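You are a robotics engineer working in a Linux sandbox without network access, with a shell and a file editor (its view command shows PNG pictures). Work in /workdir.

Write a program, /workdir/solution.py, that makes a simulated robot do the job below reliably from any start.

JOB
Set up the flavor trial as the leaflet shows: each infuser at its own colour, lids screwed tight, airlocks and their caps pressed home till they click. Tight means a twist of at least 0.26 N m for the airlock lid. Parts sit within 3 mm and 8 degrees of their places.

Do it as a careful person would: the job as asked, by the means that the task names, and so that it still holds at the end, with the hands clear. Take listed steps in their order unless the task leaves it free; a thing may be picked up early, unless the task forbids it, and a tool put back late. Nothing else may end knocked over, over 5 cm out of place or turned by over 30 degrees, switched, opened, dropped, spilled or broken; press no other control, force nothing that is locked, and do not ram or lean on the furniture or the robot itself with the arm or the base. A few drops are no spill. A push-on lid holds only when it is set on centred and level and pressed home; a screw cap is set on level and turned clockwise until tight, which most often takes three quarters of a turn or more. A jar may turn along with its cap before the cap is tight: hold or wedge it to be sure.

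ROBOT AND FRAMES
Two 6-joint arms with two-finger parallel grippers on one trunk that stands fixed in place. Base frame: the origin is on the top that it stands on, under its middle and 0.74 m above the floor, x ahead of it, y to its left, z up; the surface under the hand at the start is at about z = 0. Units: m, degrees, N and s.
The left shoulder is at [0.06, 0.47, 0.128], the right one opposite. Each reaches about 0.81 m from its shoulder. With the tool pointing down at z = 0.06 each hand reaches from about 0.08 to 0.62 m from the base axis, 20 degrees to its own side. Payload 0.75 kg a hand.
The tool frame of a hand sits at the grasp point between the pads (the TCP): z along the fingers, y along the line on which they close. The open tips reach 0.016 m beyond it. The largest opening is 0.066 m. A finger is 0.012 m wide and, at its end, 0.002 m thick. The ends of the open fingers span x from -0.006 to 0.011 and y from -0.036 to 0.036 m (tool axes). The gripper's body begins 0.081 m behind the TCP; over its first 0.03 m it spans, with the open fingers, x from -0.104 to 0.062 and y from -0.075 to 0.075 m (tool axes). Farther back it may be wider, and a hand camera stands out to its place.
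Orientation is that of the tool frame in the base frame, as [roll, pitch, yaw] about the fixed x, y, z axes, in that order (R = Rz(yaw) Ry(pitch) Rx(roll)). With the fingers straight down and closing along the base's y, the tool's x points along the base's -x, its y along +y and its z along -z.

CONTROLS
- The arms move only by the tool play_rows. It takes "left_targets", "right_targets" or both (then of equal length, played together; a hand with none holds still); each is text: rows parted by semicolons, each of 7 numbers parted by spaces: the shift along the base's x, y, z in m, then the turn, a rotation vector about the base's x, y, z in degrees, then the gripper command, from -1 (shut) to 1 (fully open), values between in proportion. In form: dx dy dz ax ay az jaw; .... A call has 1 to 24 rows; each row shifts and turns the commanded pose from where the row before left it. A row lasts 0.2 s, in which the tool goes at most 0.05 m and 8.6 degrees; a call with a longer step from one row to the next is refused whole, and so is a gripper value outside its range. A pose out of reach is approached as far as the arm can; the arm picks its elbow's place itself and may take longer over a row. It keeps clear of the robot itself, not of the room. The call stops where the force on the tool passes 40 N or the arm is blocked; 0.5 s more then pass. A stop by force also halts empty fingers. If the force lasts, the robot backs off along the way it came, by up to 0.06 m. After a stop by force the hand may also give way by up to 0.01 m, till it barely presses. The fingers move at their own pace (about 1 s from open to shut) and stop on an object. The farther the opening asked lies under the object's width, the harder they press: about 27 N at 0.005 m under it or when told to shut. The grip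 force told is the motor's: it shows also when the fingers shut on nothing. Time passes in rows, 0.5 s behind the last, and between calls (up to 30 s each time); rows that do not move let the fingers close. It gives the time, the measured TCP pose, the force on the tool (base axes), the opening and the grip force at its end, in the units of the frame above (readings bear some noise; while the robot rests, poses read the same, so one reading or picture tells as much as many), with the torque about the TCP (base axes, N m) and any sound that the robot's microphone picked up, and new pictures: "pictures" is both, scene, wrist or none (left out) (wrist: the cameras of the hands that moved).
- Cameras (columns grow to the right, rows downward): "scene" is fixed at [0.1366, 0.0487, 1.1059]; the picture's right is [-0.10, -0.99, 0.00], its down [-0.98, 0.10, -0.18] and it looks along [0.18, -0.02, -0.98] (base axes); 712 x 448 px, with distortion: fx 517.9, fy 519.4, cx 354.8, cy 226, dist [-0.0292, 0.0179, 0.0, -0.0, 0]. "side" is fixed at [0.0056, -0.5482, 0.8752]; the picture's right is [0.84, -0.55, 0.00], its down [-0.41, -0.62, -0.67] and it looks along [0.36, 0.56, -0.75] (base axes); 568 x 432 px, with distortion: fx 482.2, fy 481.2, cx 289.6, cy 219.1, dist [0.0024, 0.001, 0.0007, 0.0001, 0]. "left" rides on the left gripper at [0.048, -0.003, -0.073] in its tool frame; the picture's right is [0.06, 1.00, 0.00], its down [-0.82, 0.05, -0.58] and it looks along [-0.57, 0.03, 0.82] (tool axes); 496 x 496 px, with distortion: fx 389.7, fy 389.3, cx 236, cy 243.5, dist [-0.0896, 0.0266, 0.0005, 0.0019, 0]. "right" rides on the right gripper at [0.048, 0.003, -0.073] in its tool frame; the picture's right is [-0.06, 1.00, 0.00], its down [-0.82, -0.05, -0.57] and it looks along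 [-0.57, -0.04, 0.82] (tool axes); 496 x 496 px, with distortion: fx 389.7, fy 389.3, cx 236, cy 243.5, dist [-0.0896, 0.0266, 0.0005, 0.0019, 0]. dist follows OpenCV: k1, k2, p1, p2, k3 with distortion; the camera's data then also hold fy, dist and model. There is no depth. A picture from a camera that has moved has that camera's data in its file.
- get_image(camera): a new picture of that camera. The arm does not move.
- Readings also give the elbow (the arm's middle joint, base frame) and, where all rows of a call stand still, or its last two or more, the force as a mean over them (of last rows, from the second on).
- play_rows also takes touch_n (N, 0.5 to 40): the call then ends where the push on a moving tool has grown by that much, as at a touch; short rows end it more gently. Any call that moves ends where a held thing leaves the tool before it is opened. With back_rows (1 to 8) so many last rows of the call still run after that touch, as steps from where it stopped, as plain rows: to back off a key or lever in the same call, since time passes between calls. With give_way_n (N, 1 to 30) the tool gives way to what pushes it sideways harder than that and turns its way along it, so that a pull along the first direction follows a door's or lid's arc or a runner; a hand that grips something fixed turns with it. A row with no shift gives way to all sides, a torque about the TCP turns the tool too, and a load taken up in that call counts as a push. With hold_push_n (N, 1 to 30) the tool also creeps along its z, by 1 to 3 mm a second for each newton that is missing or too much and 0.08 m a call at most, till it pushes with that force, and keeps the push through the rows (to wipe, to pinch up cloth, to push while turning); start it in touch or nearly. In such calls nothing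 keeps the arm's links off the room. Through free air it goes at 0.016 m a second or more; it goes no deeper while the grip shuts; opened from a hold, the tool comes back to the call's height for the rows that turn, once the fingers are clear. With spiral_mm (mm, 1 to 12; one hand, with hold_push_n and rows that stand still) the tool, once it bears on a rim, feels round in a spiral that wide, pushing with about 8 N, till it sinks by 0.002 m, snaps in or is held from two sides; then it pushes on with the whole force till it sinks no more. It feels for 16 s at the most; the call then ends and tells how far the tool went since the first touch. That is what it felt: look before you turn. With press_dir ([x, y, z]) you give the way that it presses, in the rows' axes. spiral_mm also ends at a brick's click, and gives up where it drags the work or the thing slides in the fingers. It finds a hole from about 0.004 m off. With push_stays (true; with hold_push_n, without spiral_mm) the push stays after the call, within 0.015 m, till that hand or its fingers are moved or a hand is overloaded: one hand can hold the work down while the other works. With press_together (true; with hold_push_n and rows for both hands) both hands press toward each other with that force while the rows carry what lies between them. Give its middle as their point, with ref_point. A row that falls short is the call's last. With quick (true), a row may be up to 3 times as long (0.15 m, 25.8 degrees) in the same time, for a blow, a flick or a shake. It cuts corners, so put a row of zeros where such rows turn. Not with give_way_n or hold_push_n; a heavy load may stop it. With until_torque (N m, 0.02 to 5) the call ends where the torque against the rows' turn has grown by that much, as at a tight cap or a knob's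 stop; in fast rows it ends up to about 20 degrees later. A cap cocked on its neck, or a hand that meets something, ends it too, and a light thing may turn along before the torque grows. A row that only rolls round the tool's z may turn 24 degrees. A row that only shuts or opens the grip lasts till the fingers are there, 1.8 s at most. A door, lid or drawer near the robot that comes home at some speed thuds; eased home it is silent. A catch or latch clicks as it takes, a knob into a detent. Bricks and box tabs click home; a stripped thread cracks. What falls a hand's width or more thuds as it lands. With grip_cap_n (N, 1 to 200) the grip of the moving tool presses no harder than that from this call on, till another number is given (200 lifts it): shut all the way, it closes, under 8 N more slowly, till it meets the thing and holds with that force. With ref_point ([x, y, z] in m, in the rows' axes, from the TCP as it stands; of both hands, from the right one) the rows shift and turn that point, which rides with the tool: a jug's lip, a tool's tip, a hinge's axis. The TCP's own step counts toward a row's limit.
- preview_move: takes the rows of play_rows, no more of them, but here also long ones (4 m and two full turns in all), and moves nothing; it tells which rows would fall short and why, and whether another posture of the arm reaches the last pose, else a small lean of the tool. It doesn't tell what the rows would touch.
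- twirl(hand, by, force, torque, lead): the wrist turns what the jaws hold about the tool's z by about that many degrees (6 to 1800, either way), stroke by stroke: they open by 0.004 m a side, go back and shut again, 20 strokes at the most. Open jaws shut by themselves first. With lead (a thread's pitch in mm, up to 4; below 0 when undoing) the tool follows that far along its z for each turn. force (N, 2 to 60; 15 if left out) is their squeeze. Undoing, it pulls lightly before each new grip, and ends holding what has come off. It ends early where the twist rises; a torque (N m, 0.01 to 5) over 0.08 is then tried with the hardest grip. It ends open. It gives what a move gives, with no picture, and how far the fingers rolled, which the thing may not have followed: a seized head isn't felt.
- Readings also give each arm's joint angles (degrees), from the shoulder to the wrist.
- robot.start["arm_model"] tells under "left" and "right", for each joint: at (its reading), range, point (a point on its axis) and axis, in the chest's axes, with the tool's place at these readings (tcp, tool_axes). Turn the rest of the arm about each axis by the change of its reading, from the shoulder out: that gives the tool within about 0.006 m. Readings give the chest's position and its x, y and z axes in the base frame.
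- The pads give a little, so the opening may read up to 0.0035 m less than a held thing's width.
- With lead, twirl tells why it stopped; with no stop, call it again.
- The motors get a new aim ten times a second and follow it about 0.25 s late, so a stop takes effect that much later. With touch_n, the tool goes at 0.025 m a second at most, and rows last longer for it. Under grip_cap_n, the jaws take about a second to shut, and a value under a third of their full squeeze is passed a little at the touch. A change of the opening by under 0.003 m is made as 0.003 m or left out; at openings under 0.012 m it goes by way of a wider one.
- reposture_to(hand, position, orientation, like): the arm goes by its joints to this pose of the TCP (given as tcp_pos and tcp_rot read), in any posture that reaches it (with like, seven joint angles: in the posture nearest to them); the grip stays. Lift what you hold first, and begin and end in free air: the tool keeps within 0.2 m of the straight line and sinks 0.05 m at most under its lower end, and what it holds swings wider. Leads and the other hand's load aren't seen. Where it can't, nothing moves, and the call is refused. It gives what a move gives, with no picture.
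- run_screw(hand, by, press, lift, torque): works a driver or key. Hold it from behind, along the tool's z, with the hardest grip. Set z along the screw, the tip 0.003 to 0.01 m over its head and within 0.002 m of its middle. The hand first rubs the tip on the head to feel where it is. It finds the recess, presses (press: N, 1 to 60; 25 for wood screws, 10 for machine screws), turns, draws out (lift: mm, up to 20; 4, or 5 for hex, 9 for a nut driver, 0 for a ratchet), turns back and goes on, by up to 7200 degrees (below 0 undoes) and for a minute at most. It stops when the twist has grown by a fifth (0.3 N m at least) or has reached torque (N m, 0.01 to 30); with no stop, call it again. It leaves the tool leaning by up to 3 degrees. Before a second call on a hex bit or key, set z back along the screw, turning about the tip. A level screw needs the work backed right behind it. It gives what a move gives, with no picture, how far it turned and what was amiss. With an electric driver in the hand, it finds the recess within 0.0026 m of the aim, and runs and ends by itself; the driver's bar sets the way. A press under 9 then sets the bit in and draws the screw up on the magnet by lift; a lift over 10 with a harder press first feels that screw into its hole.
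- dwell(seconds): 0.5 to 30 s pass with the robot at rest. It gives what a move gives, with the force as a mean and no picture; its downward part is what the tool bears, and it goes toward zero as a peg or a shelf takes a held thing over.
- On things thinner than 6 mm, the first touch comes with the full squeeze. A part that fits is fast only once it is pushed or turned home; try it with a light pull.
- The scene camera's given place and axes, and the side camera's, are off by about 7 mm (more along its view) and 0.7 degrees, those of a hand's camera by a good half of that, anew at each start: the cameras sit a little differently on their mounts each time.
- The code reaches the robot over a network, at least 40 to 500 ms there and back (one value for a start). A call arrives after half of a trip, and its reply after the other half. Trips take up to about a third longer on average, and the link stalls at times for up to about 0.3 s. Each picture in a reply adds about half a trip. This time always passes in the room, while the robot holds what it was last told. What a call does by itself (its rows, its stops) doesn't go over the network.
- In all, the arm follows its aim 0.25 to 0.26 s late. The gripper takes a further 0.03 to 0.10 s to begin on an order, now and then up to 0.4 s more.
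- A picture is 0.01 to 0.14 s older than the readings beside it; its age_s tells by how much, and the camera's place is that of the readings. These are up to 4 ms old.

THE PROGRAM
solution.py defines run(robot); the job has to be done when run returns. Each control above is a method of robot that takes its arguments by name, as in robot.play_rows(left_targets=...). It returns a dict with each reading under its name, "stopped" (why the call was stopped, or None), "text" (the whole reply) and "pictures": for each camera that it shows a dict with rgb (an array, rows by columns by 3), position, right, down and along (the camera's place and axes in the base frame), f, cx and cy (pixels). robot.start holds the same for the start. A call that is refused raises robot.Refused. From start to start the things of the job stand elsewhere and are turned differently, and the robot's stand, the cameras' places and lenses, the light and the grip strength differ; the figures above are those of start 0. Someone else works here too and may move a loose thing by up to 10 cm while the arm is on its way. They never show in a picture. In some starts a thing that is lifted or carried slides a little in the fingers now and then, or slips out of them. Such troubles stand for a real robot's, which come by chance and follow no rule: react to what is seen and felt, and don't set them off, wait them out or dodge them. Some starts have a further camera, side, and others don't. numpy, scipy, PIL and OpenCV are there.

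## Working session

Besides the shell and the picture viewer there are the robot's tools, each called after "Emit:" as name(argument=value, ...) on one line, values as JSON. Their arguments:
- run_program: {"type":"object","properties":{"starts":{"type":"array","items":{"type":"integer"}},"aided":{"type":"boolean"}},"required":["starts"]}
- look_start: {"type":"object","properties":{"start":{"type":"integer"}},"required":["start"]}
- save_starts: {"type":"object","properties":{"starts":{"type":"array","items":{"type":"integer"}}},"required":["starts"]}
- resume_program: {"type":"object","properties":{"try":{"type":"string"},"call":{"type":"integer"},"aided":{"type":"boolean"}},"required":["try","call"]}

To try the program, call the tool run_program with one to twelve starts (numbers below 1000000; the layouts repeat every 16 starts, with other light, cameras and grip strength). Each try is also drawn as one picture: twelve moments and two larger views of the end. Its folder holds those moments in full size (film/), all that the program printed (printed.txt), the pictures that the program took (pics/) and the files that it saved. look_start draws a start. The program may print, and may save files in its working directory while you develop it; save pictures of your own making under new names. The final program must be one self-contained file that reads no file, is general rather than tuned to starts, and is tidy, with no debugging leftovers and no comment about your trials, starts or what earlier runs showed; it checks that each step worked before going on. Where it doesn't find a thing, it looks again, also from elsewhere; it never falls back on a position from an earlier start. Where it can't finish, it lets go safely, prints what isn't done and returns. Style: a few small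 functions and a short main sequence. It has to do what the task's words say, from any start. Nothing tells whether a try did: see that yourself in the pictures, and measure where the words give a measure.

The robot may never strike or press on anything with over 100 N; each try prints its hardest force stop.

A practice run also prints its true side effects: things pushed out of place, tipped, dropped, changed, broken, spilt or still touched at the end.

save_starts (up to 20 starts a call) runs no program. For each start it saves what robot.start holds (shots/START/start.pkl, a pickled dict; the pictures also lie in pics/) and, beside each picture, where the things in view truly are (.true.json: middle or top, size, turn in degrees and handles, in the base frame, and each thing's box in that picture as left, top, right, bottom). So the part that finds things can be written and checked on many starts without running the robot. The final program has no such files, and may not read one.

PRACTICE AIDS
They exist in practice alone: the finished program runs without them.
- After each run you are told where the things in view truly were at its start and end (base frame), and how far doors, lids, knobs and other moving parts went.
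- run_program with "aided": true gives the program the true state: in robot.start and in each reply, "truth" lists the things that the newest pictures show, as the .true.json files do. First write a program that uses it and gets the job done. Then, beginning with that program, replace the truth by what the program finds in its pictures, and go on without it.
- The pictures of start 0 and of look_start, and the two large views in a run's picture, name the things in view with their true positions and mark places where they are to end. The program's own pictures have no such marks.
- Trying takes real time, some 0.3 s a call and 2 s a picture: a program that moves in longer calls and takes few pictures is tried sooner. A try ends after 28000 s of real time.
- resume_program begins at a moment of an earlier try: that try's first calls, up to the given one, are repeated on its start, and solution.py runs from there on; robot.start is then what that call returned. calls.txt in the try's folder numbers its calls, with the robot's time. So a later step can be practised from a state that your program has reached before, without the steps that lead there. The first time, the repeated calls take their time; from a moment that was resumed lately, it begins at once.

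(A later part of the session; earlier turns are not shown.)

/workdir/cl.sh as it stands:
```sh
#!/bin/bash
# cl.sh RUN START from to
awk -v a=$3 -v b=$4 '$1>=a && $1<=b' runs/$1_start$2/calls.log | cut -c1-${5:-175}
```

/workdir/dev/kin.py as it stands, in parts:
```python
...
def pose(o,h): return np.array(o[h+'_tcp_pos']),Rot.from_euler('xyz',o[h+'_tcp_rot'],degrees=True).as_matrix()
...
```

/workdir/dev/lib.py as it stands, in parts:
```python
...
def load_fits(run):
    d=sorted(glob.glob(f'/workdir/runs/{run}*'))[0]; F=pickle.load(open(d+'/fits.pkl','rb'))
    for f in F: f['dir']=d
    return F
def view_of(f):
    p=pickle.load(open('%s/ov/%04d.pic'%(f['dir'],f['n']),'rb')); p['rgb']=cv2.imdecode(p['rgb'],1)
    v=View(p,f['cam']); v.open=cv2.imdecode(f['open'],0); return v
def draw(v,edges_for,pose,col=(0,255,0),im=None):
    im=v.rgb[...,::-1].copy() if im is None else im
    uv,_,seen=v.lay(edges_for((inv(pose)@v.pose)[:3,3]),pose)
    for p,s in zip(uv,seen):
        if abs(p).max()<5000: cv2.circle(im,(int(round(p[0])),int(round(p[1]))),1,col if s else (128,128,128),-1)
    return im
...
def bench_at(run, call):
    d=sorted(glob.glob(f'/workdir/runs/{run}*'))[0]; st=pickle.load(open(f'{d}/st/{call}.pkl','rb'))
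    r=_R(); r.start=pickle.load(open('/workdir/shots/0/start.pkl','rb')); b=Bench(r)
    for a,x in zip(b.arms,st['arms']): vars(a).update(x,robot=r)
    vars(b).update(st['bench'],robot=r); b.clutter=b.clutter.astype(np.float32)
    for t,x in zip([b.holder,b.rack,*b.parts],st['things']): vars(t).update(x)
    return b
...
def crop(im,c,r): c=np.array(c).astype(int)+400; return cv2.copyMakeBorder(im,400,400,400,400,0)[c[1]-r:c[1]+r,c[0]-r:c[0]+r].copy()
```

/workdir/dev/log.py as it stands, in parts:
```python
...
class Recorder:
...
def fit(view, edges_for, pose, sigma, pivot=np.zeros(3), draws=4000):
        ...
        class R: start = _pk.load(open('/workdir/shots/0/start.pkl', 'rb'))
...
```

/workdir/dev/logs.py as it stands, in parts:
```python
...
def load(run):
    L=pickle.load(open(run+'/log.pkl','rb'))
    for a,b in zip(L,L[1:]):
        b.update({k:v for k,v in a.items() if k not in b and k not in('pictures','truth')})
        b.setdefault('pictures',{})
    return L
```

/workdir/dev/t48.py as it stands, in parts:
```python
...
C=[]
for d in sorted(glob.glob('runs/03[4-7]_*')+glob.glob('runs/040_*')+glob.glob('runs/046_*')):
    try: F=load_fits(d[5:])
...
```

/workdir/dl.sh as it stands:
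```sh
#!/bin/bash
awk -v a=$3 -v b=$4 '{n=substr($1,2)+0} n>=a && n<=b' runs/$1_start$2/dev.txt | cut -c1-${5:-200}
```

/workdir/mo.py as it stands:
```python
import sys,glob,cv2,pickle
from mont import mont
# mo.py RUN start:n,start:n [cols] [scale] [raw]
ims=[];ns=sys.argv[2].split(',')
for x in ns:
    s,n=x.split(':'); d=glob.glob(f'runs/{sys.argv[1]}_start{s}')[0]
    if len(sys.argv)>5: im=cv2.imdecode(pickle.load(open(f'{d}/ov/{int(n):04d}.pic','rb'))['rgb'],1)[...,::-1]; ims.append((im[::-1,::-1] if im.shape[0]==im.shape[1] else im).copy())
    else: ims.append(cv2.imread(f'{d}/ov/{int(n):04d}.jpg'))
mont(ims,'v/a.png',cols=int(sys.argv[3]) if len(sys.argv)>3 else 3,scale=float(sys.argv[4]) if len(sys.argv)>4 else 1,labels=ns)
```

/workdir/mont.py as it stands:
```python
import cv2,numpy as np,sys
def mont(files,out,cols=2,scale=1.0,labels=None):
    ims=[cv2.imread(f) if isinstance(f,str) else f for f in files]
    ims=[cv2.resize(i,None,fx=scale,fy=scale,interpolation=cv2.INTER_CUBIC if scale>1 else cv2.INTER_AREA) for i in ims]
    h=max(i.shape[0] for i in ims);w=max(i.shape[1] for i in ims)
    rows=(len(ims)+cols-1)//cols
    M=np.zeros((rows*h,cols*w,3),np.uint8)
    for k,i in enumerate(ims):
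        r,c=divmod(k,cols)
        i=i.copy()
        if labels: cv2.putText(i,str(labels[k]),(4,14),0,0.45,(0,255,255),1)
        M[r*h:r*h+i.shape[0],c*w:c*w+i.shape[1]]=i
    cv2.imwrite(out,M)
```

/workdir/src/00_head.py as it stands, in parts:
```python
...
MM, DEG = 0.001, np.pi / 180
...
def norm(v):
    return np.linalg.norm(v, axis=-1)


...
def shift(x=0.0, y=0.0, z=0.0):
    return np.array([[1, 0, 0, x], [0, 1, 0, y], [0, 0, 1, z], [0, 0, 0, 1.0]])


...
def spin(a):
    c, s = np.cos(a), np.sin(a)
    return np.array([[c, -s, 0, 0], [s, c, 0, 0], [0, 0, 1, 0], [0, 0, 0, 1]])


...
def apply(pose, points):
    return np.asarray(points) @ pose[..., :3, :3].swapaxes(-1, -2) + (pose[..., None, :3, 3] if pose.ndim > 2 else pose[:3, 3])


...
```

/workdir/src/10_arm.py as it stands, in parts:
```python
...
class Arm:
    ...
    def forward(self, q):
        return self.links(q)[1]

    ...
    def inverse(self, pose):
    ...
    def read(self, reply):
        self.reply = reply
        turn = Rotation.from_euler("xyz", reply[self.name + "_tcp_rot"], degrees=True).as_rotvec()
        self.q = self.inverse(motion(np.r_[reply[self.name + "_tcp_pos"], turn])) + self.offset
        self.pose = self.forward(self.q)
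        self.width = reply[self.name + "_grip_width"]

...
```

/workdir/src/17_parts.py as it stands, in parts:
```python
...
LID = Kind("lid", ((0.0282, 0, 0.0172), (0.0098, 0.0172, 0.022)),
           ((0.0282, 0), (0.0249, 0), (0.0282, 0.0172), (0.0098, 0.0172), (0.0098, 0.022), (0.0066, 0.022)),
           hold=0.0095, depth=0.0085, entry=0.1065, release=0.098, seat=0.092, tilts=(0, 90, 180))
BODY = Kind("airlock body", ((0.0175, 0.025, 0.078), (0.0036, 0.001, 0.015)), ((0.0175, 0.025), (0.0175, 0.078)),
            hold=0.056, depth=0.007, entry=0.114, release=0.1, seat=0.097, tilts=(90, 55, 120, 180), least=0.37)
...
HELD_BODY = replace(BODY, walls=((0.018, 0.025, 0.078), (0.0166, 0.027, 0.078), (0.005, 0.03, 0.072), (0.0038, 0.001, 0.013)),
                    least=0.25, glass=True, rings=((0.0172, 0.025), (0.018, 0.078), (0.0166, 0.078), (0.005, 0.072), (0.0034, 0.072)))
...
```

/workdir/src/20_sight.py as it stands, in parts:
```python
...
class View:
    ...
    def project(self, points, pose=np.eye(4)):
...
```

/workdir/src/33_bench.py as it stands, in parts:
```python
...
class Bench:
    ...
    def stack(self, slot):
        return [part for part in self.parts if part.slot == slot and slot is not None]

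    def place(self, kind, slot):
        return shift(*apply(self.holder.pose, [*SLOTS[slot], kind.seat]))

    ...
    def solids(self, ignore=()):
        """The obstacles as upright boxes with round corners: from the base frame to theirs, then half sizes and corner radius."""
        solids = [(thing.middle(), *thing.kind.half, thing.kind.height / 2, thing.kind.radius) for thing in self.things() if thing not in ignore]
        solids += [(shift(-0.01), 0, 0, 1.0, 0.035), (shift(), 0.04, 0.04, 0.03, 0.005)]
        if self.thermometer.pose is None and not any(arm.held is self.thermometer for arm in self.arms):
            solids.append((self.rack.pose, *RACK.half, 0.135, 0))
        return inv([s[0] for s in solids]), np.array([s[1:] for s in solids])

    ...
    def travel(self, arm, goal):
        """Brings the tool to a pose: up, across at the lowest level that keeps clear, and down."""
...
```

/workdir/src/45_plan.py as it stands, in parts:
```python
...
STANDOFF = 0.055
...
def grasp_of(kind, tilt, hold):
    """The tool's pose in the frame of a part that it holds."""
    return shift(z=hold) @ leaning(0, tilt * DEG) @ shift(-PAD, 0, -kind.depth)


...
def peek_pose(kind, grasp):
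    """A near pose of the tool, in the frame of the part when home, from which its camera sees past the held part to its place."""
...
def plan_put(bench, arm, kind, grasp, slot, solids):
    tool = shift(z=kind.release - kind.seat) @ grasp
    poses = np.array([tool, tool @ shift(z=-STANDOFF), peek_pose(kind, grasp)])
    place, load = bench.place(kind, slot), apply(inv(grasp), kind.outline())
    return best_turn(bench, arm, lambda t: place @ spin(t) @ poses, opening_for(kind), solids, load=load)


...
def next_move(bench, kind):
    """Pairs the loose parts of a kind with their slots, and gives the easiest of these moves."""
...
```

```bash
cd /workdir && ./dl.sh 046 69 490 660 250 | grep "lower" | sed 's/.*s(/s(/' | cut -c1-150; ./cl.sh 046 69 466 471 200; python3 mo.py 046 69:461,69:471,69:658,69:683,69:725,69:744 3 0.85
```

```text
s(-0.2,0.7,3.5) 108(-0.1,0.9,2.8|3) 104(-0.4,1.4,3.0|3) 101(0.1,2.4,5.1|7) 97(0.5,3.0,7.0|8)
s(0.0,1.4,4.8) 108(-1.5,0.3,1.8|4) 104(-1.0,1.1,2.7|5) 101(-0.9,1.9,6.4|7)
s(0.8,-0.7,0.7) 108(-1.1,-1.0,-0.2|3) 104(-1.0,-0.5,1.6|4) 101(-1.0,-0.1,4.8|3)
s(0.4,-0.3,-0.1) 108(0.1,0.4,1.0|4) 104(0.5,1.3,3.0|6) 101(0.5,1.8,6.0|7)
s(0.3,-0.1,0.6) 108(0.1,0.0,1.9|3) 104(-0.4,0.1,2.9|4) 101(-0.1,0.7,6.5|6)
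s(0.2,-0.3,0.1) 108(-0.4,-0.3,1.1|1) 104(-0.8,0.4,2.4|4) 101(-1.0,0.4,2.9|5) 97(-0.5,1.4,6.8|6)
s(-0.1,0.5,2.4) 108(-0.6,-0.1,0.8|1) 104(-1.0,0.0,2.6|6) 101(-1.0,1.1,6.3|6)
s(-0.0,-0.5,1.4) 108(-0.4,0.2,2.7|4) 104(-1.2,0.3,3.8|5) 101(-0.6,0.7,6.0|4)
s(0.2,-0.1,-2.7) 108(-1.3,-0.4,-0.5|4) 104(-1.1,0.6,2.1|5) 101(-1.0,1.3,5.2|7)
s(0.9,-0.6,2.7) 108(0.4,-0.7,2.2|3) 104(-0.1,-0.5,2.7|4) 101(0.3,0.3,6.3|6)
s(0.1,0.6,1.0) 108(-1.3,0.5,1.5|3) 104(-1.8,0.5,2.1|4) 101(-1.7,1.1,5.4|5)
s(0.5,-0.3,-1.1) 108(-1.2,-0.4,-0.7|4) 104(-1.2,0.9,3.2|7) 101(-0.5,0.3,5.4|7)
s(-0.0,-1.4,-0.6) 108(-0.6,-1.0,-0.2|4) 104(-0.5,0.1,2.8|5) 101(0.1,1.1,6.2|7)
s(-0.2,0.7,2.2) 108(-1.8,0.1,-1.4|4) 104(-1.6,1.6,1.8|6) 101(-1.5,2.1,5.1|7)
s(-0.2,0.2,1.9) 108(-0.7,0.1,4.0|4) 104(-1.5,0.3,3.3|4) 101(-1.2,1.3,6.6|6)
s(-0.9,-0.0,1.6) 108(-0.5,0.5,4.9|2) 104(-0.5,0.8,4.4|4) 101(0.1,1.1,5.1|4) 97(0.4,1.6,8.6|4)
466 r settle<line_up [338.3 144.  139.7] F [2.1 4.5 3. ] w 54.6 lid[338, 144, 124]/1/-177 inf[339, 141, 83]/0/-179 jar[339, 141, 56]/0/13
467 r lower<feel_in [337.4 143.3 136.7] F [-1.7 -3.5  2.8] w 54.6 lid[338, 144, 121]/0/-177 inf[339, 141, 83]/0/-179 jar[339, 141, 56]/0/13
468 r lower<feel_in [337.8 144.5 134.4] F [1.6 1.8 3.8] w 54.6 lid[338, 144, 119]/1/-177 inf[339, 141, 83]/0/-179 jar[339, 141, 56]/0/13
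469 r lower<feel_in [338.  146.  132.3] F [4.5 7.6 6.7] w 54.6 lid[338, 146, 117]/0/-177 inf[339, 142, 82]/0/-179 jar[339, 141, 56]/0/13
470 r lower<feel_in [338.6 146.7 132. ] F [4.  7.  7.5] w 54.6 lid[339, 147, 116]/1/-177 inf[340, 142, 83]/0/-178 jar[339, 141, 56]/0/13
```

View /workdir/v/a.png

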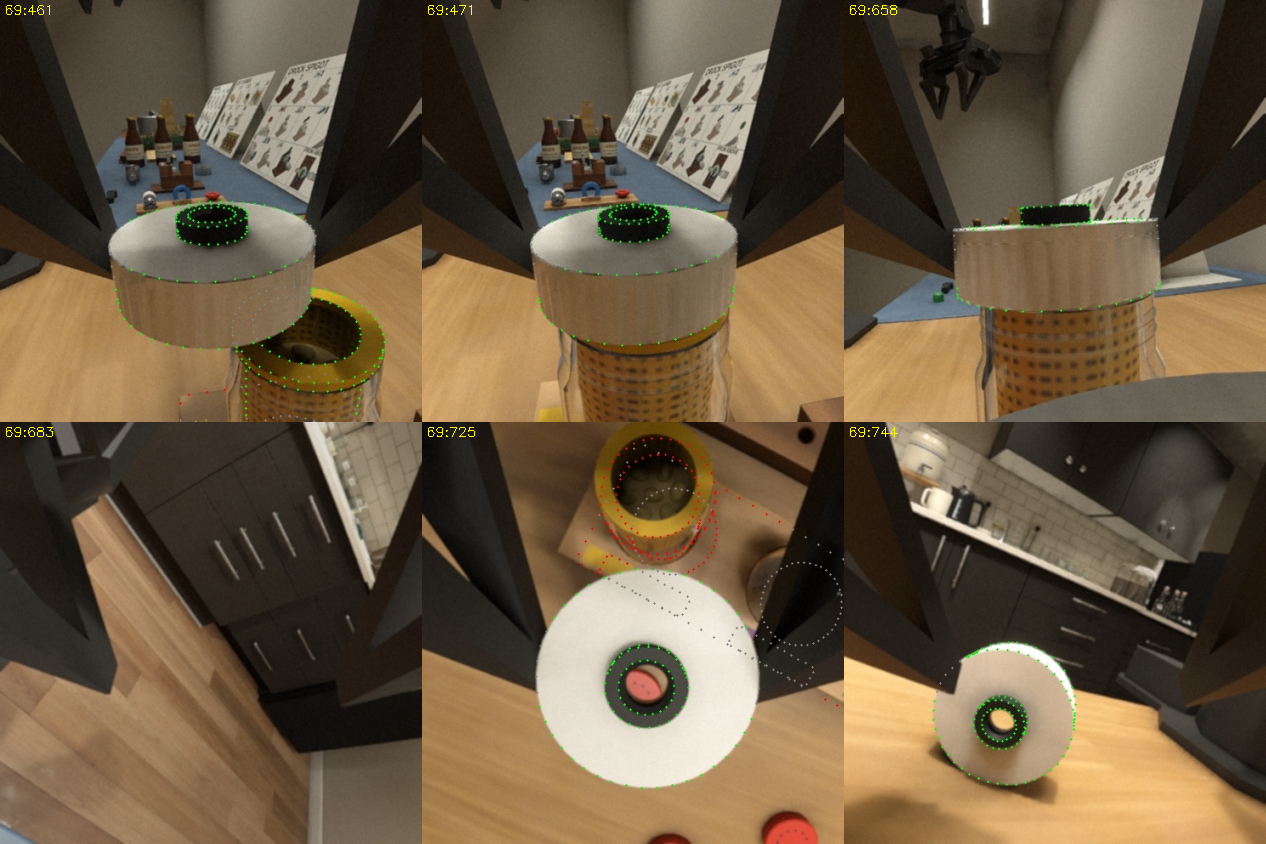

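```bash
cd /workdir && awk '$1>=470 && $1<=660' runs/046_start69/calls.log | awk '/lower<feel_in/{a=b;b=$0;n=1;next} n{print substr(a,1,4) substr(a,index(a," lid[")), "->", substr(b,index(b," lid["),45); n=0}' | cut -c1-150 | head -20; ./cl.sh 046 69 660 688 110; ./cl.sh 046 69 721 726 110
```

```text
 ->  lid[339, 147, 116]/1/-177 inf[340, 142, 83]/
481  lid[337, 144, 117]/1/-177 inf[339, 142, 82]/0/-179 jar[339, 141, 56]/0/13 ->  lid[338, 145, 117]/0/-177 inf[339, 143, 83]/
493  lid[339, 145, 116]/1/-177 inf[339, 142, 83]/0/179 jar[339, 141, 56]/0/13 ->  lid[340, 146, 115]/4/-177 inf[339, 143, 83]/
504  lid[337, 145, 117]/0/-177 inf[338, 141, 82]/0/178 jar[339, 141, 56]/0/13 ->  lid[337, 146, 117]/1/-177 inf[339, 142, 82]/
515  lid[337, 141, 116]/1/-177 inf[339, 142, 83]/0/178 jar[339, 141, 56]/0/13 ->  lid[337, 142, 115]/1/-177 inf[339, 142, 83]/
525  lid[340, 145, 117]/0/-177 inf[338, 141, 82]/0/177 jar[339, 141, 56]/0/13 ->  lid[340, 146, 117]/0/-177 inf[338, 141, 82]/
535  lid[336, 143, 117]/1/-177 inf[339, 141, 82]/0/177 jar[339, 141, 56]/0/13 ->  lid[337, 144, 117]/1/-177 inf[339, 141, 82]/
545  lid[339, 143, 113]/0/-177 inf[339, 142, 83]/0/177 jar[339, 141, 56]/0/13 ->  lid[339, 144, 114]/1/-177 inf[339, 143, 83]/
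556  lid[337, 145, 117]/0/-177 inf[339, 141, 82]/0/177 jar[339, 141, 56]/0/13 ->  lid[337, 146, 117]/0/-177 inf[339, 142, 82]/
567  lid[336, 142, 118]/0/-177 inf[339, 142, 83]/0/177 jar[339, 141, 56]/0/13 ->  lid[337, 142, 117]/1/-177 inf[339, 142, 82]/
578  lid[339, 144, 116]/0/-177 inf[339, 143, 83]/0/177 jar[339, 142, 56]/0/13 ->  lid[339, 145, 116]/1/-177 inf[339, 143, 83]/
589  lid[336, 144, 117]/0/-177 inf[339, 142, 82]/0/177 jar[339, 141, 56]/0/13 ->  lid[337, 145, 117]/1/-177 inf[339, 143, 83]/
600  lid[337, 142, 116]/0/-177 inf[339, 142, 83]/0/177 jar[339, 141, 56]/0/13 ->  lid[337, 143, 116]/1/-177 inf[339, 143, 83]/
611  lid[338, 146, 118]/1/-177 inf[339, 143, 83]/1/177 jar[339, 142, 56]/1/14 ->  lid[338, 146, 116]/2/-177 inf[339, 143, 83]/
622  lid[336, 143, 117]/1/-177 inf[339, 142, 82]/0/177 jar[339, 142, 56]/0/14 ->  lid[336, 144, 117]/1/-177 inf[339, 142, 83]/
633  lid[339, 145, 116]/0/-177 inf[339, 143, 83]/0/177 jar[340, 142, 56]/0/14 ->  lid[339, 145, 116]/0/-177 inf[339, 143, 83]/
644  lid[336, 146, 118]/1/-177 inf[339, 142, 83]/0/177 jar[339, 142, 56]/0/14 ->  lid[336, 147, 117]/1/-177 inf[339, 143, 83]/
656  lid[337, 142, 116]/0/-177 inf[339, 142, 83]/0/177 jar[339, 142, 56]/0/14 ->  lid[338, 143, 116]/1/-177 inf[339, 143, 83]/
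661 r travel<set_down [125.4 144.8 165. ] F [ -2.3 -12.8  -3.2] w 54.6 lid[122, 147, 153]/88/40
662 r travel<set_down [108.8 140.   75.9] F [0.3 2.  3.9] w 54.6 lid[104, 141, 65]/87/31
663 r travel<set_down [110.7 143.   62.8] F [-0.8  2.2  3.2] w 54.6 lid[105, 145, 52]/88/31
665 r line_up<set_down [117.3 141.7  55. ] F [1.1 7.3 1. ] w 54.6 lid[110, 144, 44]/90/30
666 r settle<line_up [116.3 139.5  49.1] F [1.5 4.1 1.6] w 54.6 lid[109, 142, 38]/90/30
667 r settle<line_up [112.6 143.8  53. ] F [0.9 1.2 4.3] w 54.6 lid[105, 146, 42]/90/30
668 r settle<line_up [116.  142.4  51.5] F [0.6 2.3 2.9] w 54.6 lid[109, 144, 41]/90/30
669 r settle<line_up [113.9 140.9  48.7] F [-0.4 -4.8  1.2] w 54.6 lid[107, 143, 38]/90/30
670 r set_down<recover [113.6 140.8  38.9] F [ 1.2 -2.1  5.6] w 54.6 lid[106, 143, 28]/90/30
671 r let_go<set_down [113.2 140.5  39.2] F [ -2.1 -12.    2.9] w 54.6 lid[106, 142, 28]/89/31
672 r grip<let_go [113.  140.5  38.8] F [-0.1 -7.3  1. ] w 65.5 lid[130, 99, 13]/171/19
673 r let_go<set_down [127.4 111.   77.7] F [ 3.2 12.2 -1.8] w 65.5 lid[130, 99, 13]/171/19
674 r park<overview [ 467.5 -328.8  335.2] F [9.  3.1 5.9] w 65.5
675 r park<overview [ 253.3 -650.   334.5] F [ 4.8 -3.3  4.4] w 65.5
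676 r anchor<park [ 250.7 -651.8  334.5] F [ 3.7 -2.1  4.1] w 65.5
678 l travel<pick_up [368.2 455.6 348.4] F [-9.2  0.1 -7.9] w 66.1
679 l travel<pick_up [371.6 422.3 347.8] F [ -8.6   0.8 -10. ] w 66.1
680 l travel<pick_up [364.4 409.5 342.5] F [ 9.8 -2.   4.7] w 66.1
681 l travel<pick_up [361.2 406.6 290.2] F [ 9.5 -1.2  5.5] w 66.1
682 l travel<pick_up [105.  570.1 173.3] F [ 3.6 -2.1  2.2] w 66.1
684 l recover<persist [445.8 646.8 392.1] F [-14.   0. -23.] w 66.1
685 l recover<persist [445.3 646.  390.4] F [ 4.   4.5 -4.1] w 66.1
686 l park<overview [446.2 657.3 376.4] F [-14.9  -1.  -20.4] w 66.1
687 l park<overview [445.2 661.8 372.1] F [ -4.6   1.2 -12.4] w 66.1
688 l anchor<park [385.9 306.  146. ] F [10.7 -4.1  1.5] w 66.1
721 l grip<pick_up [109.  180.1  30.2] F [ 2.  -0.9  1.3] w 54.9 lid[106, 191, 28]/90/-60
722 l travel<put_in [263.9 116.6 168.1] F [-7.4  6.9 -2.5] w 54.9 lid[257, 123, 167]/9/115 cap[221, 110, 6]/0/
723 l travel<put_in [280.7 114.1 170.4] F [-6.7  5.5 -1.8] w 54.9 lid[275, 119, 169]/2/126
724 l travel<put_in [280.4 111.7 158.5] F [ 1.4 -0.8  3.9] w 54.9 lid[274, 117, 157]/2/126
726 l travel<set_down [132.3 163.2 137.4] F [ 4.7 -8.5 -1.8] w 54.9 lid[138, 177, 134]/81/-79
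```

```bash
cd /workdir && cat > /tmp/t.py <<'EOF'
exec(open('/workdir/dev/lib.py').read())
b=bench_at('046_start69',677); m=next_move(b,LID); a=m.arm
print(a.name,m.cost,a.q/DEG,a.inverse(m.take)/DEG,a.inverse(m.take@shift(z=-STANDOFF))/DEG, m.take[:3,2]*10)
def go(path):
    for q in path[::3]+path[-1:]: print(q/DEG,a.forward(q)[:3,3]*1000)
    a.q=path[-1]; a.pose=a.forward(a.q); a.aim=a.q; print('--')
a.go=go; b.travel(a,m.take@shift(z=-STANDOFF))
b=bench_at('046_start69',713); m=next_move(b,LID); a=m.arm; print(a.inverse(m.take)/DEG)
g=grasp_of(LID,-42,LID.hold); t=plan_put(b,a,LID,g,0,b.solids(b.stack(0)))
print(t, a.inverse(b.place(LID,0)@spin(t[1])@peek_pose(LID,g))/DEG, a.offset/DEG)
EOF
python3 /tmp/t.py; python3 -c "
import pickle;s=pickle.load(open('/workdir/shots/0/start.pkl','rb'));print(s['arm_model']['left']['range'])"; ./dl.sh 046 69 748 840 150 | grep "see_place\|pick_up ->"
```

```text
left 2.983928230694403 [-44.9 -15.9  85.9   0.  109.4   0.1] [  80.8   29.3   93.5    4.1   93.2 -157.1] [  80.4   30.9   81.2    3.9  104.  -156.8] [-1.6  5.7 -8.1]
[-44.9 -15.5  84.7   0.  110.3   0.1] [243.9 652.7 340. ]
[-33.1 -11.2  79.6   0.9 114.4 -14. ] [286.7 614.5 344.7]
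[-21.4  -6.9  74.6   1.7 118.6 -28. ] [321.3 566.6 348.5]
[ -9.6  -2.6  69.5   2.5 122.7 -42.1] [345.2 510.8 351.2]
[  2.1   1.7  64.5   3.4 126.9 -56.1] [356.8 449.7 352.9]
[ 13.8   6.   59.4   4.2 131.1 -70.1] [354.9 385.9 353.7]
[ 25.6  10.3  54.4   5.  135.2 -84.2] [338.9 322.8 353.4]
[ 37.3  14.6  49.3   5.8 139.4 -98.2] [309.1 263.4 352.2]
[  49.1   18.9   44.3    6.7  143.5 -112.2] [266.5 210.8 350. ]
[  60.8   23.2   39.2    7.5  147.7 -126.3] [212.8 168.  347. ]
[  72.5   27.5   34.2    8.3  151.8 -140.3] [150.4 137.1 343.1]
[  80.4   26.3   43.5    6.8  146.1 -152.1] [105.6 122.2 312.9]
[  80.4   23.4   64.1    4.9  128.5 -154.7] [106.6 116.6 231.6]
[  80.4   26.1   75.4    4.2  114.5 -156. ] [107.5 111.  150.3]
[  80.4   29.8   80.     4.   106.3 -156.6] [108.2 107.2  96.1]
--
[  80.4   30.9   81.2    3.9  104.  -156.8] [108.2 107.2  81.1]
[  80.4   30.9   81.2    3.9  104.  -156.8] [108.2 107.2  81.1]
--
[  51.    18.6  125.4   44.2   78.1 -111.9]
(np.float64(0.9147066271002985), np.float64(0.3490658503988659)) [42.2 23.2 80.8 36.6 97.1 59.8] [ 0.3 -0.5  0.5 -1.6  2.2  2.3]
[[-175.0, 175.0], [-104.0, 70.0], [0.0, 0.0], [2.0, 178.0], [-175.0, 175.0], [-105.0, 126.0], [-175.0, 175.0]]
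[752] pick_up -> lid left slot 0 tilt -41 head 171 open 66 cost 1.1 turn True at [ 87.8 178.4  28. ] F [ 2.7 -8.2 -0.3] Mz -0.05 w 54.9 g 18 grasp off
[756]   fit see_place holder 0.28/0.13 moved [ 7.2 -2.1  0.8] tilt 0.2 | err [ -6.4 -12.8  -2.9] tilt 0
[756]   fit see_place infuser 0.33/1.00 moved [-0.5  6.6 -0. ] tilt 4.3 | err [-12.5  -5.1  -3.4] tilt 0
[783] pick_up -> lid left slot 0 tilt -41 head 171 open 66 cost 1.2 turn True at [ 96.1 197.4  28.2] F [ 3.4 -7.3 -0.8] Mz 0.06 w 55.6 g 18 grasp off 
[787]   fit see_place holder 0.07/0.08 moved [ 2.8 -1.   0.1] tilt 0.2 | err [-10.7 -11.7  -3.7] tilt 0
[787]   fit see_place infuser 0.32/1.00 moved [-0.2  9.9 -0.6] tilt 5.3 | err [-12.2  -1.8  -4. ] tilt 0
[814] pick_up -> lid left slot 0 tilt -41 head 171 open 66 cost 1.2 turn True at [100.8 203.7  28.3] F [ 3.3 -5.8  0.5] Mz -0.06 w 55.6 g 18 grasp off
[818]   fit see_place holder 0.13/0.10 moved [ 4.2 -1.2  0.3] tilt 0.2 | err [ -9.4 -12.   -3.4] tilt 0
[818]   fit see_place infuser 0.30/1.00 moved [-0.7  7.8 -0. ] tilt 4.6 | err [-12.7  -3.9  -3.3] tilt 0
```

```bash
cd /workdir && (./dl.sh 046 69 955 968 150; ./dl.sh 046 69 1040 1108 150;  ./dl.sh 046 79 640 649 150; ./dl.sh 046 79 712 724 150) | grep "pick_up\|examine\|MISHAP\|set_down"; echo; ./dl.sh 046 78 606 634 150; ./dl.sh 046 71 555 592 150 | grep "pick_up\|examine\|MISHAP\|spot\|genexpr"
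```

```text
[960] pick_up airlock body left slot 0 tilt -42 head -59 open 51 cost 2.3 turn True at [525.7 186.1  18.6]
[964]   fit examine body 0.48/1.00 moved [0.9 1.9 2.5] tilt 90.4 | err [-6.3  1.9  3.1] tilt 90
[968]   fit examine body 0.50/1.00 moved [-0.6  4.   0.1] tilt 87.8 | err [-6.9  5.9  3.2] tilt 90
[968] !!! MISHAP the airlock body has moved
[1063] pick_up airlock body left slot 1 tilt 130 head -83 open 51 cost 10.6 turn False at [505.7   8.   19.4]
[1069]   fit examine body 0.46/0.97 moved [-0.6  0.8  1.1] tilt 89.5 | err [-6.9 -1.2  2.4] tilt 90
[1073]   fit examine body 0.53/0.93 moved [-0.4  4.5  1.2] tilt 90.3 | err [-7.3  3.3  3.7] tilt 90
[1073] !!! MISHAP the airlock body has moved
[1079] pick_up airlock body left slot 1 tilt 130 head -83 open 51 cost 10.6 turn False at [504.7  13.3  21.7]
[1082]   fit examine body 0.52/1.00 moved [-0.2  0.4  1.2] tilt 90.4 | err [-7.5  3.6  4.8] tilt 90
[1088]   fit examine body 0.53/0.90 moved [ 0.1 -0.1 -0.7] tilt 90.6 | err [-7.3  3.5  4.1] tilt 90
[1090] pick_up -> airlock body left slot 1 tilt 130 head -83 open 51 cost 9.8 turn False at [504.7  13.5  22.1] F [-3.3  3.5  2. ] Mz -0.07 w 34.7 g 1
[1090] set_down airlock body
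[1101] pick_up airlock body left slot 1 tilt -42 head 11 open 51 cost 2.2 turn True at [100.  140.   17.5]
[1105]   fit examine body 0.47/1.00 moved [-0.5  4.9 -1.9] tilt 91.4 | err [-4.5  2.9 -2.4] tilt 90
[1108]   fit examine body 0.56/1.00 moved [-4.2  1.1  1.8] tilt 90.4 | err [-8.7  4.  -0.6] tilt 90
[1108] !!! MISHAP the airlock body has moved
[641] pick_up airlock body left slot 2 tilt -70 head -90 open 51 cost 5.3 turn True at [495.4  21.   16.2]
[644]   fit examine body 0.58/1.00 moved [-1.3  0.4  0.9] tilt 89.3 | err [-1.9 -3.6 -0.9] tilt 90
[649]   fit examine body 0.06/1.00 moved [-0.3  1.1 -0.4] tilt 87.9
[649] !!! MISHAP the airlock body has moved
[718]   fit examine body 0.52/1.00 moved [-0.4  0.9  0.8] tilt 90.9 | err [-1.8 -2.  -1.4] tilt 90
[724]   fit examine body 0.59/1.00 moved [0.4 4.5 1.4] tilt 89.3 | err [-1.3  2.6  0.1] tilt 90
[724] !!! MISHAP the airlock body has moved

[609]    press None [-1.3 -0.7 -0.6] F [-2.5  5.1  2.9] Mz -0.12 w 0.0 g 25
[610]    press 8 [-1.2 -1.1 -0.9] F [ 0.7 -0.1 14.8] Mz -0.13 w 0.0 g 26
[611]    press 13 [-1.3 -1.1 -1.1] F [ 3.7 -2.5 20.5] Mz -0.08 w 0.0 g 25
[612]    HEARD ['heard: snap']
[612]    press 18 [-1.2 -1.2 -1.9] F [ 1.5 -1.  23.1] Mz -0.02 w 0.0 g 25
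[613]    press 18 [-2.2 -2.1 -1. ] F [-1.6  1.1 -4.1] Mz 0.04 w 0.0 g 25
[614]    press 18 [-4.5 -4.5 23. ] F [ 0.2  0.3 -5.6] Mz -0.09 w 0.0 g 25
[614] === advance airlock body t 962
[614] pick_up airlock body left slot 1 tilt -55 head 78 open 51 cost 4.8 turn True at [238.6  46.   15. ]
[618]   fit examine body 0.36/0.97 moved [0.2 2.6 4.7] tilt 91.4
[618] !!! MISHAP the airlock body is not where it was
[618] === recover
[624]   fit check_holder holder 0.52/0.29 moved [0.7 1.3 0.1] tilt 0.0 | err [-7.9  2.8  0.1] tilt 0
[624] spot -> holder 0.44 [332.  60.]
[624]   fit check_holder holder 0.38/1.00 moved [ 1.   0.5 -0.1] tilt 0.0 | err [-8.   2.5 -0.1] tilt 0
[624] === advance airlock body t 983
[625] spot -> airlock body 0.67 [212.7 -12.6]
[625] spot -> airlock body 0.53 [210.1 -11.6] fallen
[629]   fit <genexpr> body 0.45/1.00 moved [13.1 22.4 -2.7] tilt 90.0
[629]   fit examine body 0.46/1.00 moved [ 0.3 -0.5 -1.2] tilt 89.9
[629]   fit refine holder 0.59/0.52 moved [2.  1.3 0.2] tilt 0.0 | err [-6.6  2.8  0.2] tilt 0
[629] pick_up airlock body left slot 1 tilt -55 head 77 open 51 cost 4.6 turn True at [239.4  45.9  13.6]
[632]   fit examine body 0.33/1.00 moved [-0.4  2.5  4.1] tilt 87.9
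[632] !!! MISHAP the airlock body is not where it was
[632] === recover
[562] pick_up airlock body left slot 1 tilt -42 head -67 open 51 cost 2.4 turn True at [368.8 274.2  16.6]
[566]   fit examine body 0.36/1.00 moved [-1.9 -0.5 -0.2] tilt 86.7 | err [-1.1 -4.3 -1.5] tilt 90
[566] !!! MISHAP the airlock body is not where it was
[572] spot -> holder 0.38 [332.   2.]
[573] spot -> airlock body 0.68 [372.8 231.6]
[573] spot -> airlock body 0.54 [376.1 231.9] fallen
[576]   fit examine body 0.43/1.00 moved [ 0.2 -0.1 -0.5] tilt 90.1 | err [ 0.9 -3.9 -2. ] tilt 90
[576] pick_up airlock body left slot 1 tilt -42 head -67 open 51 cost 2.4 turn True at [368.9 274.1  16. ]
[579]   fit examine body 0.36/1.00 moved [-1.7 -0.3  0.6] tilt 86.7 | err [-0.8 -4.3 -1.4] tilt 90
[579] !!! MISHAP the airlock body is not where it was
[585] spot -> holder 0.37 [332.   2.]
[586] spot -> airlock body 0.64 [353.2 336.4]
[586] spot -> airlock body 0.51 [372.1 260.9] fallen
[589]   fit examine body 0.45/1.00 moved [ 0.1 -0.  -0.2] tilt 90.2 | err [ 1.5 -3.8 -0.5] tilt 90
[589] pick_up airlock body left slot 1 tilt -42 head -68 open 51 cost 2.4 turn True at [369.5 274.2  17.5]
[592]   fit examine body 0.44/1.00 moved [-1.8  4.7  2.9] tilt 89.1 | err [-0.3  0.9  2.4] tilt 90
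```

```bash
cd /workdir && cat > /tmp/t.py <<'EOF'
exec(open('/workdir/dev/lib.py').read())
ims=[]
for run,n in (('046_start69',964),('046_start69',968),('046_start69',1073),('046_start78',618),('046_start78',629),('046_start71',566),('046_start71',576),('046_start79',724)):
    f=[f for f in load_fits(run) if f['n']==n and f['who']=='examine'][0]; v=view_of(f); c=v.project([[0,0,.039]],f['pose'])[0]
    r=int(390*.05/norm(v.pose[:3,3]-apply(f['pose'],[0,0,.039])))
    for x in (v.rgb[...,::-1].copy(),draw(v,BODY.edges,f['pose'])): ims.append(cv2.resize(crop(x,c,r)[::-1,::-1],(380,380),interpolation=cv2.INTER_CUBIC))
mont(ims,'v/a.png',cols=4,scale=1)
EOF
python3 /tmp/t.py
```

```text
(no output)
```

View /workdir/v/a.png

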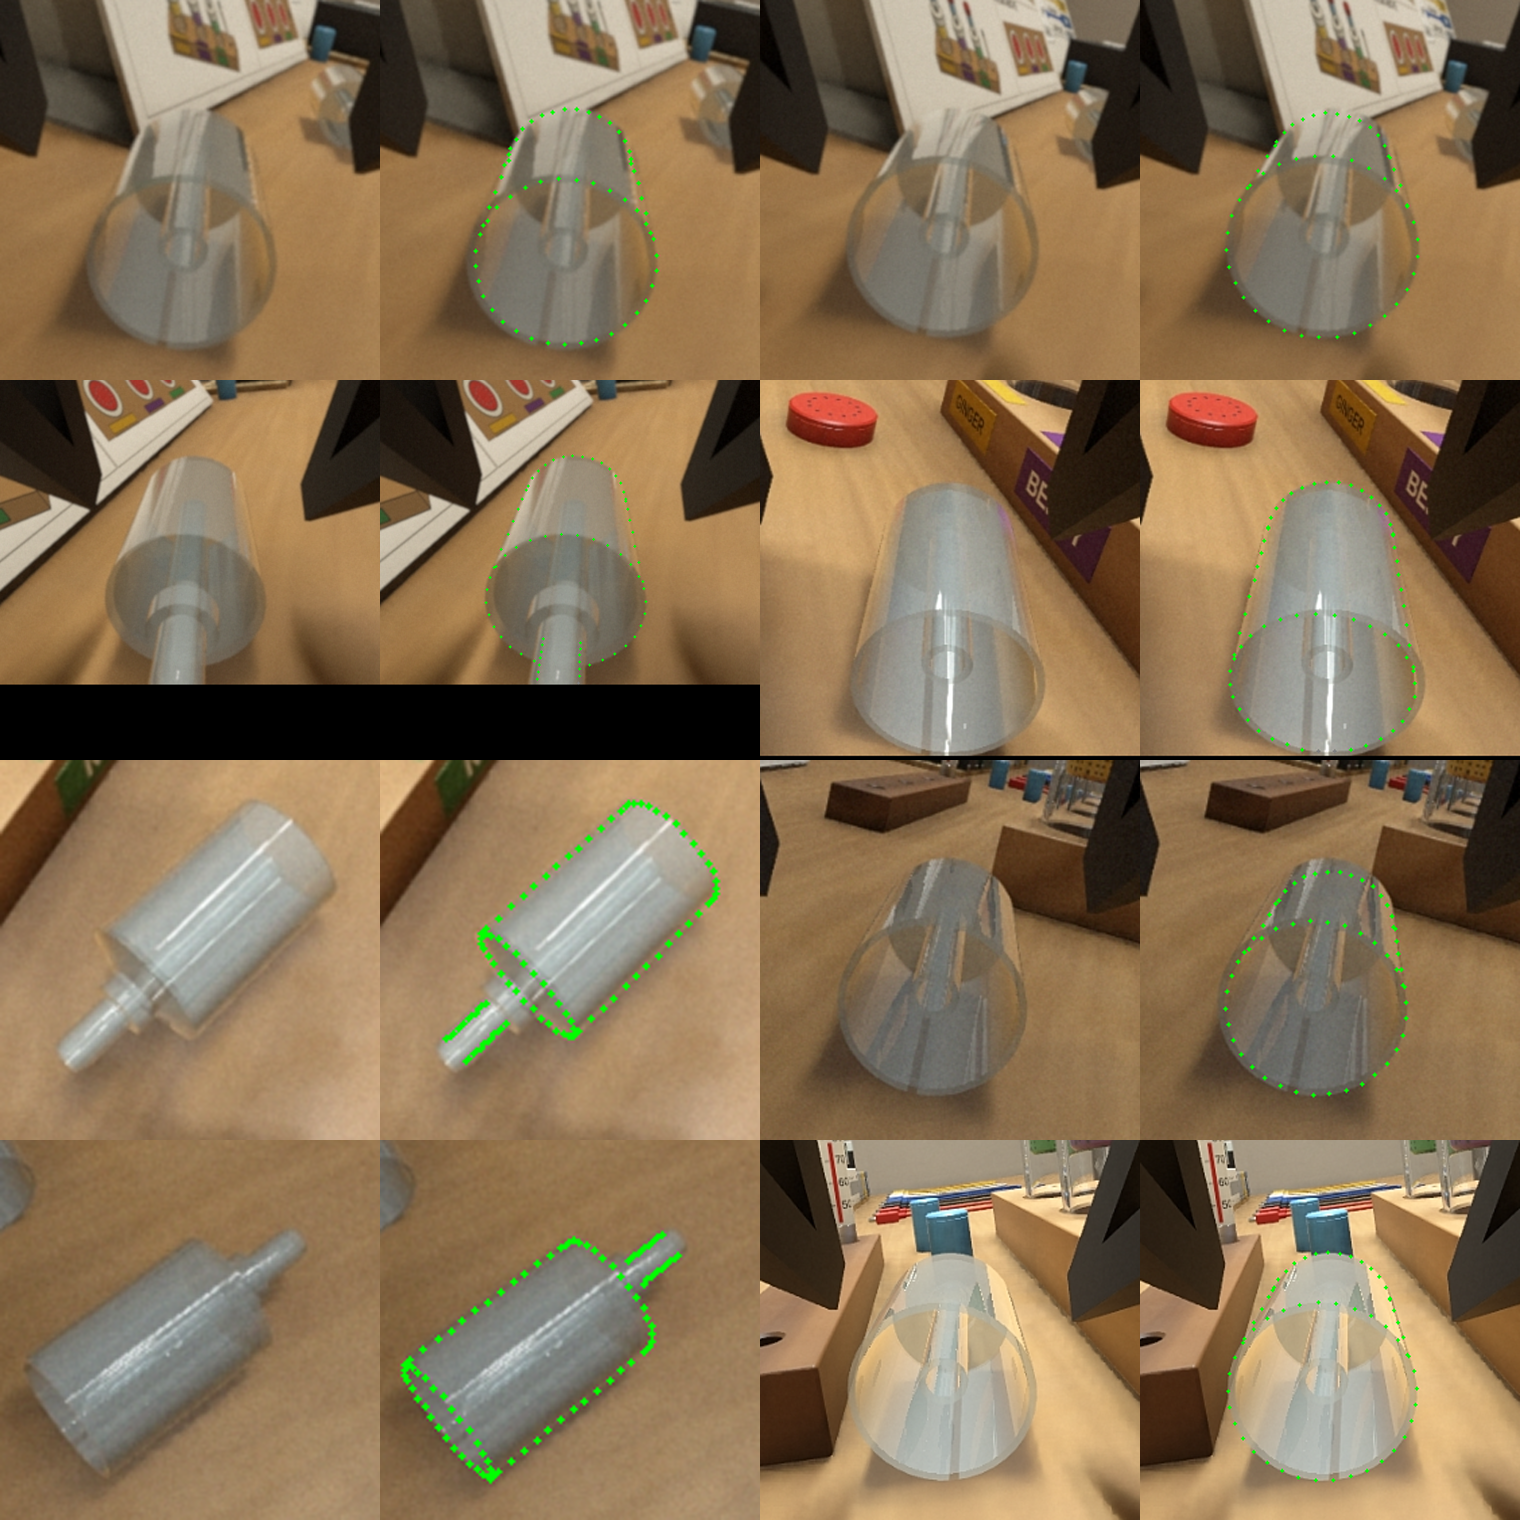

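```bash
cd /workdir && cat > dev/t49.py <<'EOF'
exec(open('/workdir/dev/lib.py').read())
C=[]
for d in sorted(glob.glob('runs/040_*')+glob.glob('runs/046_*')):
    F=load_fits(d[5:]); H=[apply(g['pose'],[0,0,.017])-g['truth']['centre'] for g in F if g['who']=='see_place' and g['kind']=='holder' and g['match']>.4 and g['truth']]
    common=np.median(H,0)*[1,1,0]
    for f in F:
        if f['kind']=='airlock body' and f['who']=='examine' and abs(f['prior'][2,2])<.3:
            t=f['truth'] if f['truth'] and norm(apply(f['pose'],[0,0,.039])-f['truth']['centre'])<.025 else None
            if f['match']>.25: C.append((d[5:],f,view_of(f),None if t is None else t['centre']+common))
print(len(C)); R=lambda **k: replace(BODY,**k)
exec(open('/tmp/models.py').read())
for k,m in V.items():
    O=[]
    for d,f,v,t in C:
        r=fit(v,m.edges,f['prior'],f['sigma'],f['pivot'],1500); c=apply(r.pose,[0,0,.039]); e=(c-t)*1000 if t is not None else np.full(3,np.nan)
        O.append((norm(c-v.pose[:3,3]),r.match,e@r.pose[:3,2],e[2],abs(90-np.degrees(np.arccos(r.pose[2,2])))))
    O=np.array(O); s='%-6s'%k
    for nm,sel in (('near',O[:,0]<.19),('far',O[:,0]>=.19)):
        o=O[sel]; s+=' | %s n%d match %.2f p5 %.2f min %.2f along %.1f+-%.1f z %.1f+-%.1f tilt %.1f'%(nm,len(o),o[:,1].mean(),np.percentile(o[:,1],5),o[:,1].min(),np.nanmean(o[:,2]),np.nanstd(o[:,2]),np.nanmean(o[:,3]),np.nanstd(o[:,3]),o[:,4].mean())
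    print(s)
EOF
cat > /tmp/models.py <<'EOF'
W=((.018,.025,.078),(.004,.001,.016)); M=((.018,.078),(.0166,.078))
V={'now':BODY,'held':HELD_BODY,'two':R(walls=W,rings=M+((.0175,.025),)),
'glass':R(walls=W,rings=M+((.0172,.025),(.005,.072)),glass=True),
'collar':R(walls=W,rings=M+((.0175,.025),(.007,.017),(.007,.02),(.0035,0)))}
EOF
time python3 dev/t49.py
```

```text
Shell command timed out.
Tool interaction exceeded 880.0 seconds.
```

```bash

```

```text
(no output)
```

```bash
cd /workdir; pkill -f t49.py; free -m | head -2; cat > dev/t49.py <<'EOF'
exec(open('/workdir/dev/lib.py').read())
R=lambda **k: replace(BODY,**k)
exec(open('/tmp/models.py').read()); A={k:[] for k in V}
for d in sorted(glob.glob('runs/040_*')+glob.glob('runs/046_*')):
    F=load_fits(d[5:]); H=[apply(g['pose'],[0,0,.017])-g['truth']['centre'] for g in F if g['who']=='see_place' and g['kind']=='holder' and g['match']>.4 and g['truth']]
    common=np.median(H,0)*[1,1,0]
    for f in F:
        if f['kind']=='airlock body' and f['who']=='examine' and abs(f['prior'][2,2])<.3 and f['match']>.25:
            t=f['truth']['centre']+common if f['truth'] and norm(apply(f['pose'],[0,0,.039])-f['truth']['centre'])<.025 else None; v=view_of(f)
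            for k,m in V.items():
                r=fit(v,m.edges,f['prior'],f['sigma'],f['pivot'],1500); c=apply(r.pose,[0,0,.039]); e=(c-t)*1000 if t is not None else np.full(3,np.nan)
                A[k].append((norm(c-v.pose[:3,3]),r.match,e@r.pose[:3,2],e[2],abs(90-np.degrees(np.arccos(r.pose[2,2])))))
for k,O in A.items():
    O=np.array(O); s='%-6s'%k
    for nm,sel in (('near',O[:,0]<.19),('far',O[:,0]>=.19)):
        o=O[sel]; s+=' | %s n%d match %.2f p5 %.2f min %.2f along %.1f+-%.1f z %.1f+-%.1f tilt %.1f'%(nm,len(o),o[:,1].mean(),np.percentile(o[:,1],5),o[:,1].min(),np.nanmean(o[:,2]),np.nanstd(o[:,2]),np.nanmean(o[:,3]),np.nanstd(o[:,3]),o[:,4].mean())
    print(s)
EOF
time timeout 400 python3 dev/t49.py
```

```text
               total        used        free      shared  buff/cache   available
Mem:            3984         241        3842          13          50        3743
now    | near n120 match 0.52 p5 0.37 min 0.31 along 1.4+-2.5 z 0.9+-1.7 tilt 0.9 | far n63 match 0.53 p5 0.45 min 0.41 along 0.8+-1.8 z -1.6+-1.3 tilt 1.0
held   | near n120 match 0.36 p5 0.22 min 0.21 along 0.9+-1.8 z 0.6+-1.4 tilt 0.6 | far n63 match 0.31 p5 0.24 min 0.22 along 1.0+-1.7 z -1.5+-1.3 tilt 1.0
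two    | near n120 match 0.50 p5 0.36 min 0.32 along 0.7+-1.5 z 0.6+-1.5 tilt 0.6 | far n63 match 0.49 p5 0.40 min 0.36 along 0.9+-1.8 z -1.8+-1.3 tilt 1.1
glass  | near n120 match 0.38 p5 0.26 min 0.23 along 1.0+-1.7 z 0.7+-1.5 tilt 0.6 | far n63 match 0.35 p5 0.28 min 0.26 along 1.0+-1.8 z -1.5+-1.3 tilt 1.1
collar | near n120 match 0.49 p5 0.33 min 0.29 along 0.9+-1.8 z 0.5+-1.6 tilt 0.5 | far n63 match 0.31 p5 0.17 min 0.16 along 0.7+-1.8 z -1.3+-1.3 tilt 1.4
real	0m49.528s
user	0m48.779s
sys	0m2.310s
```

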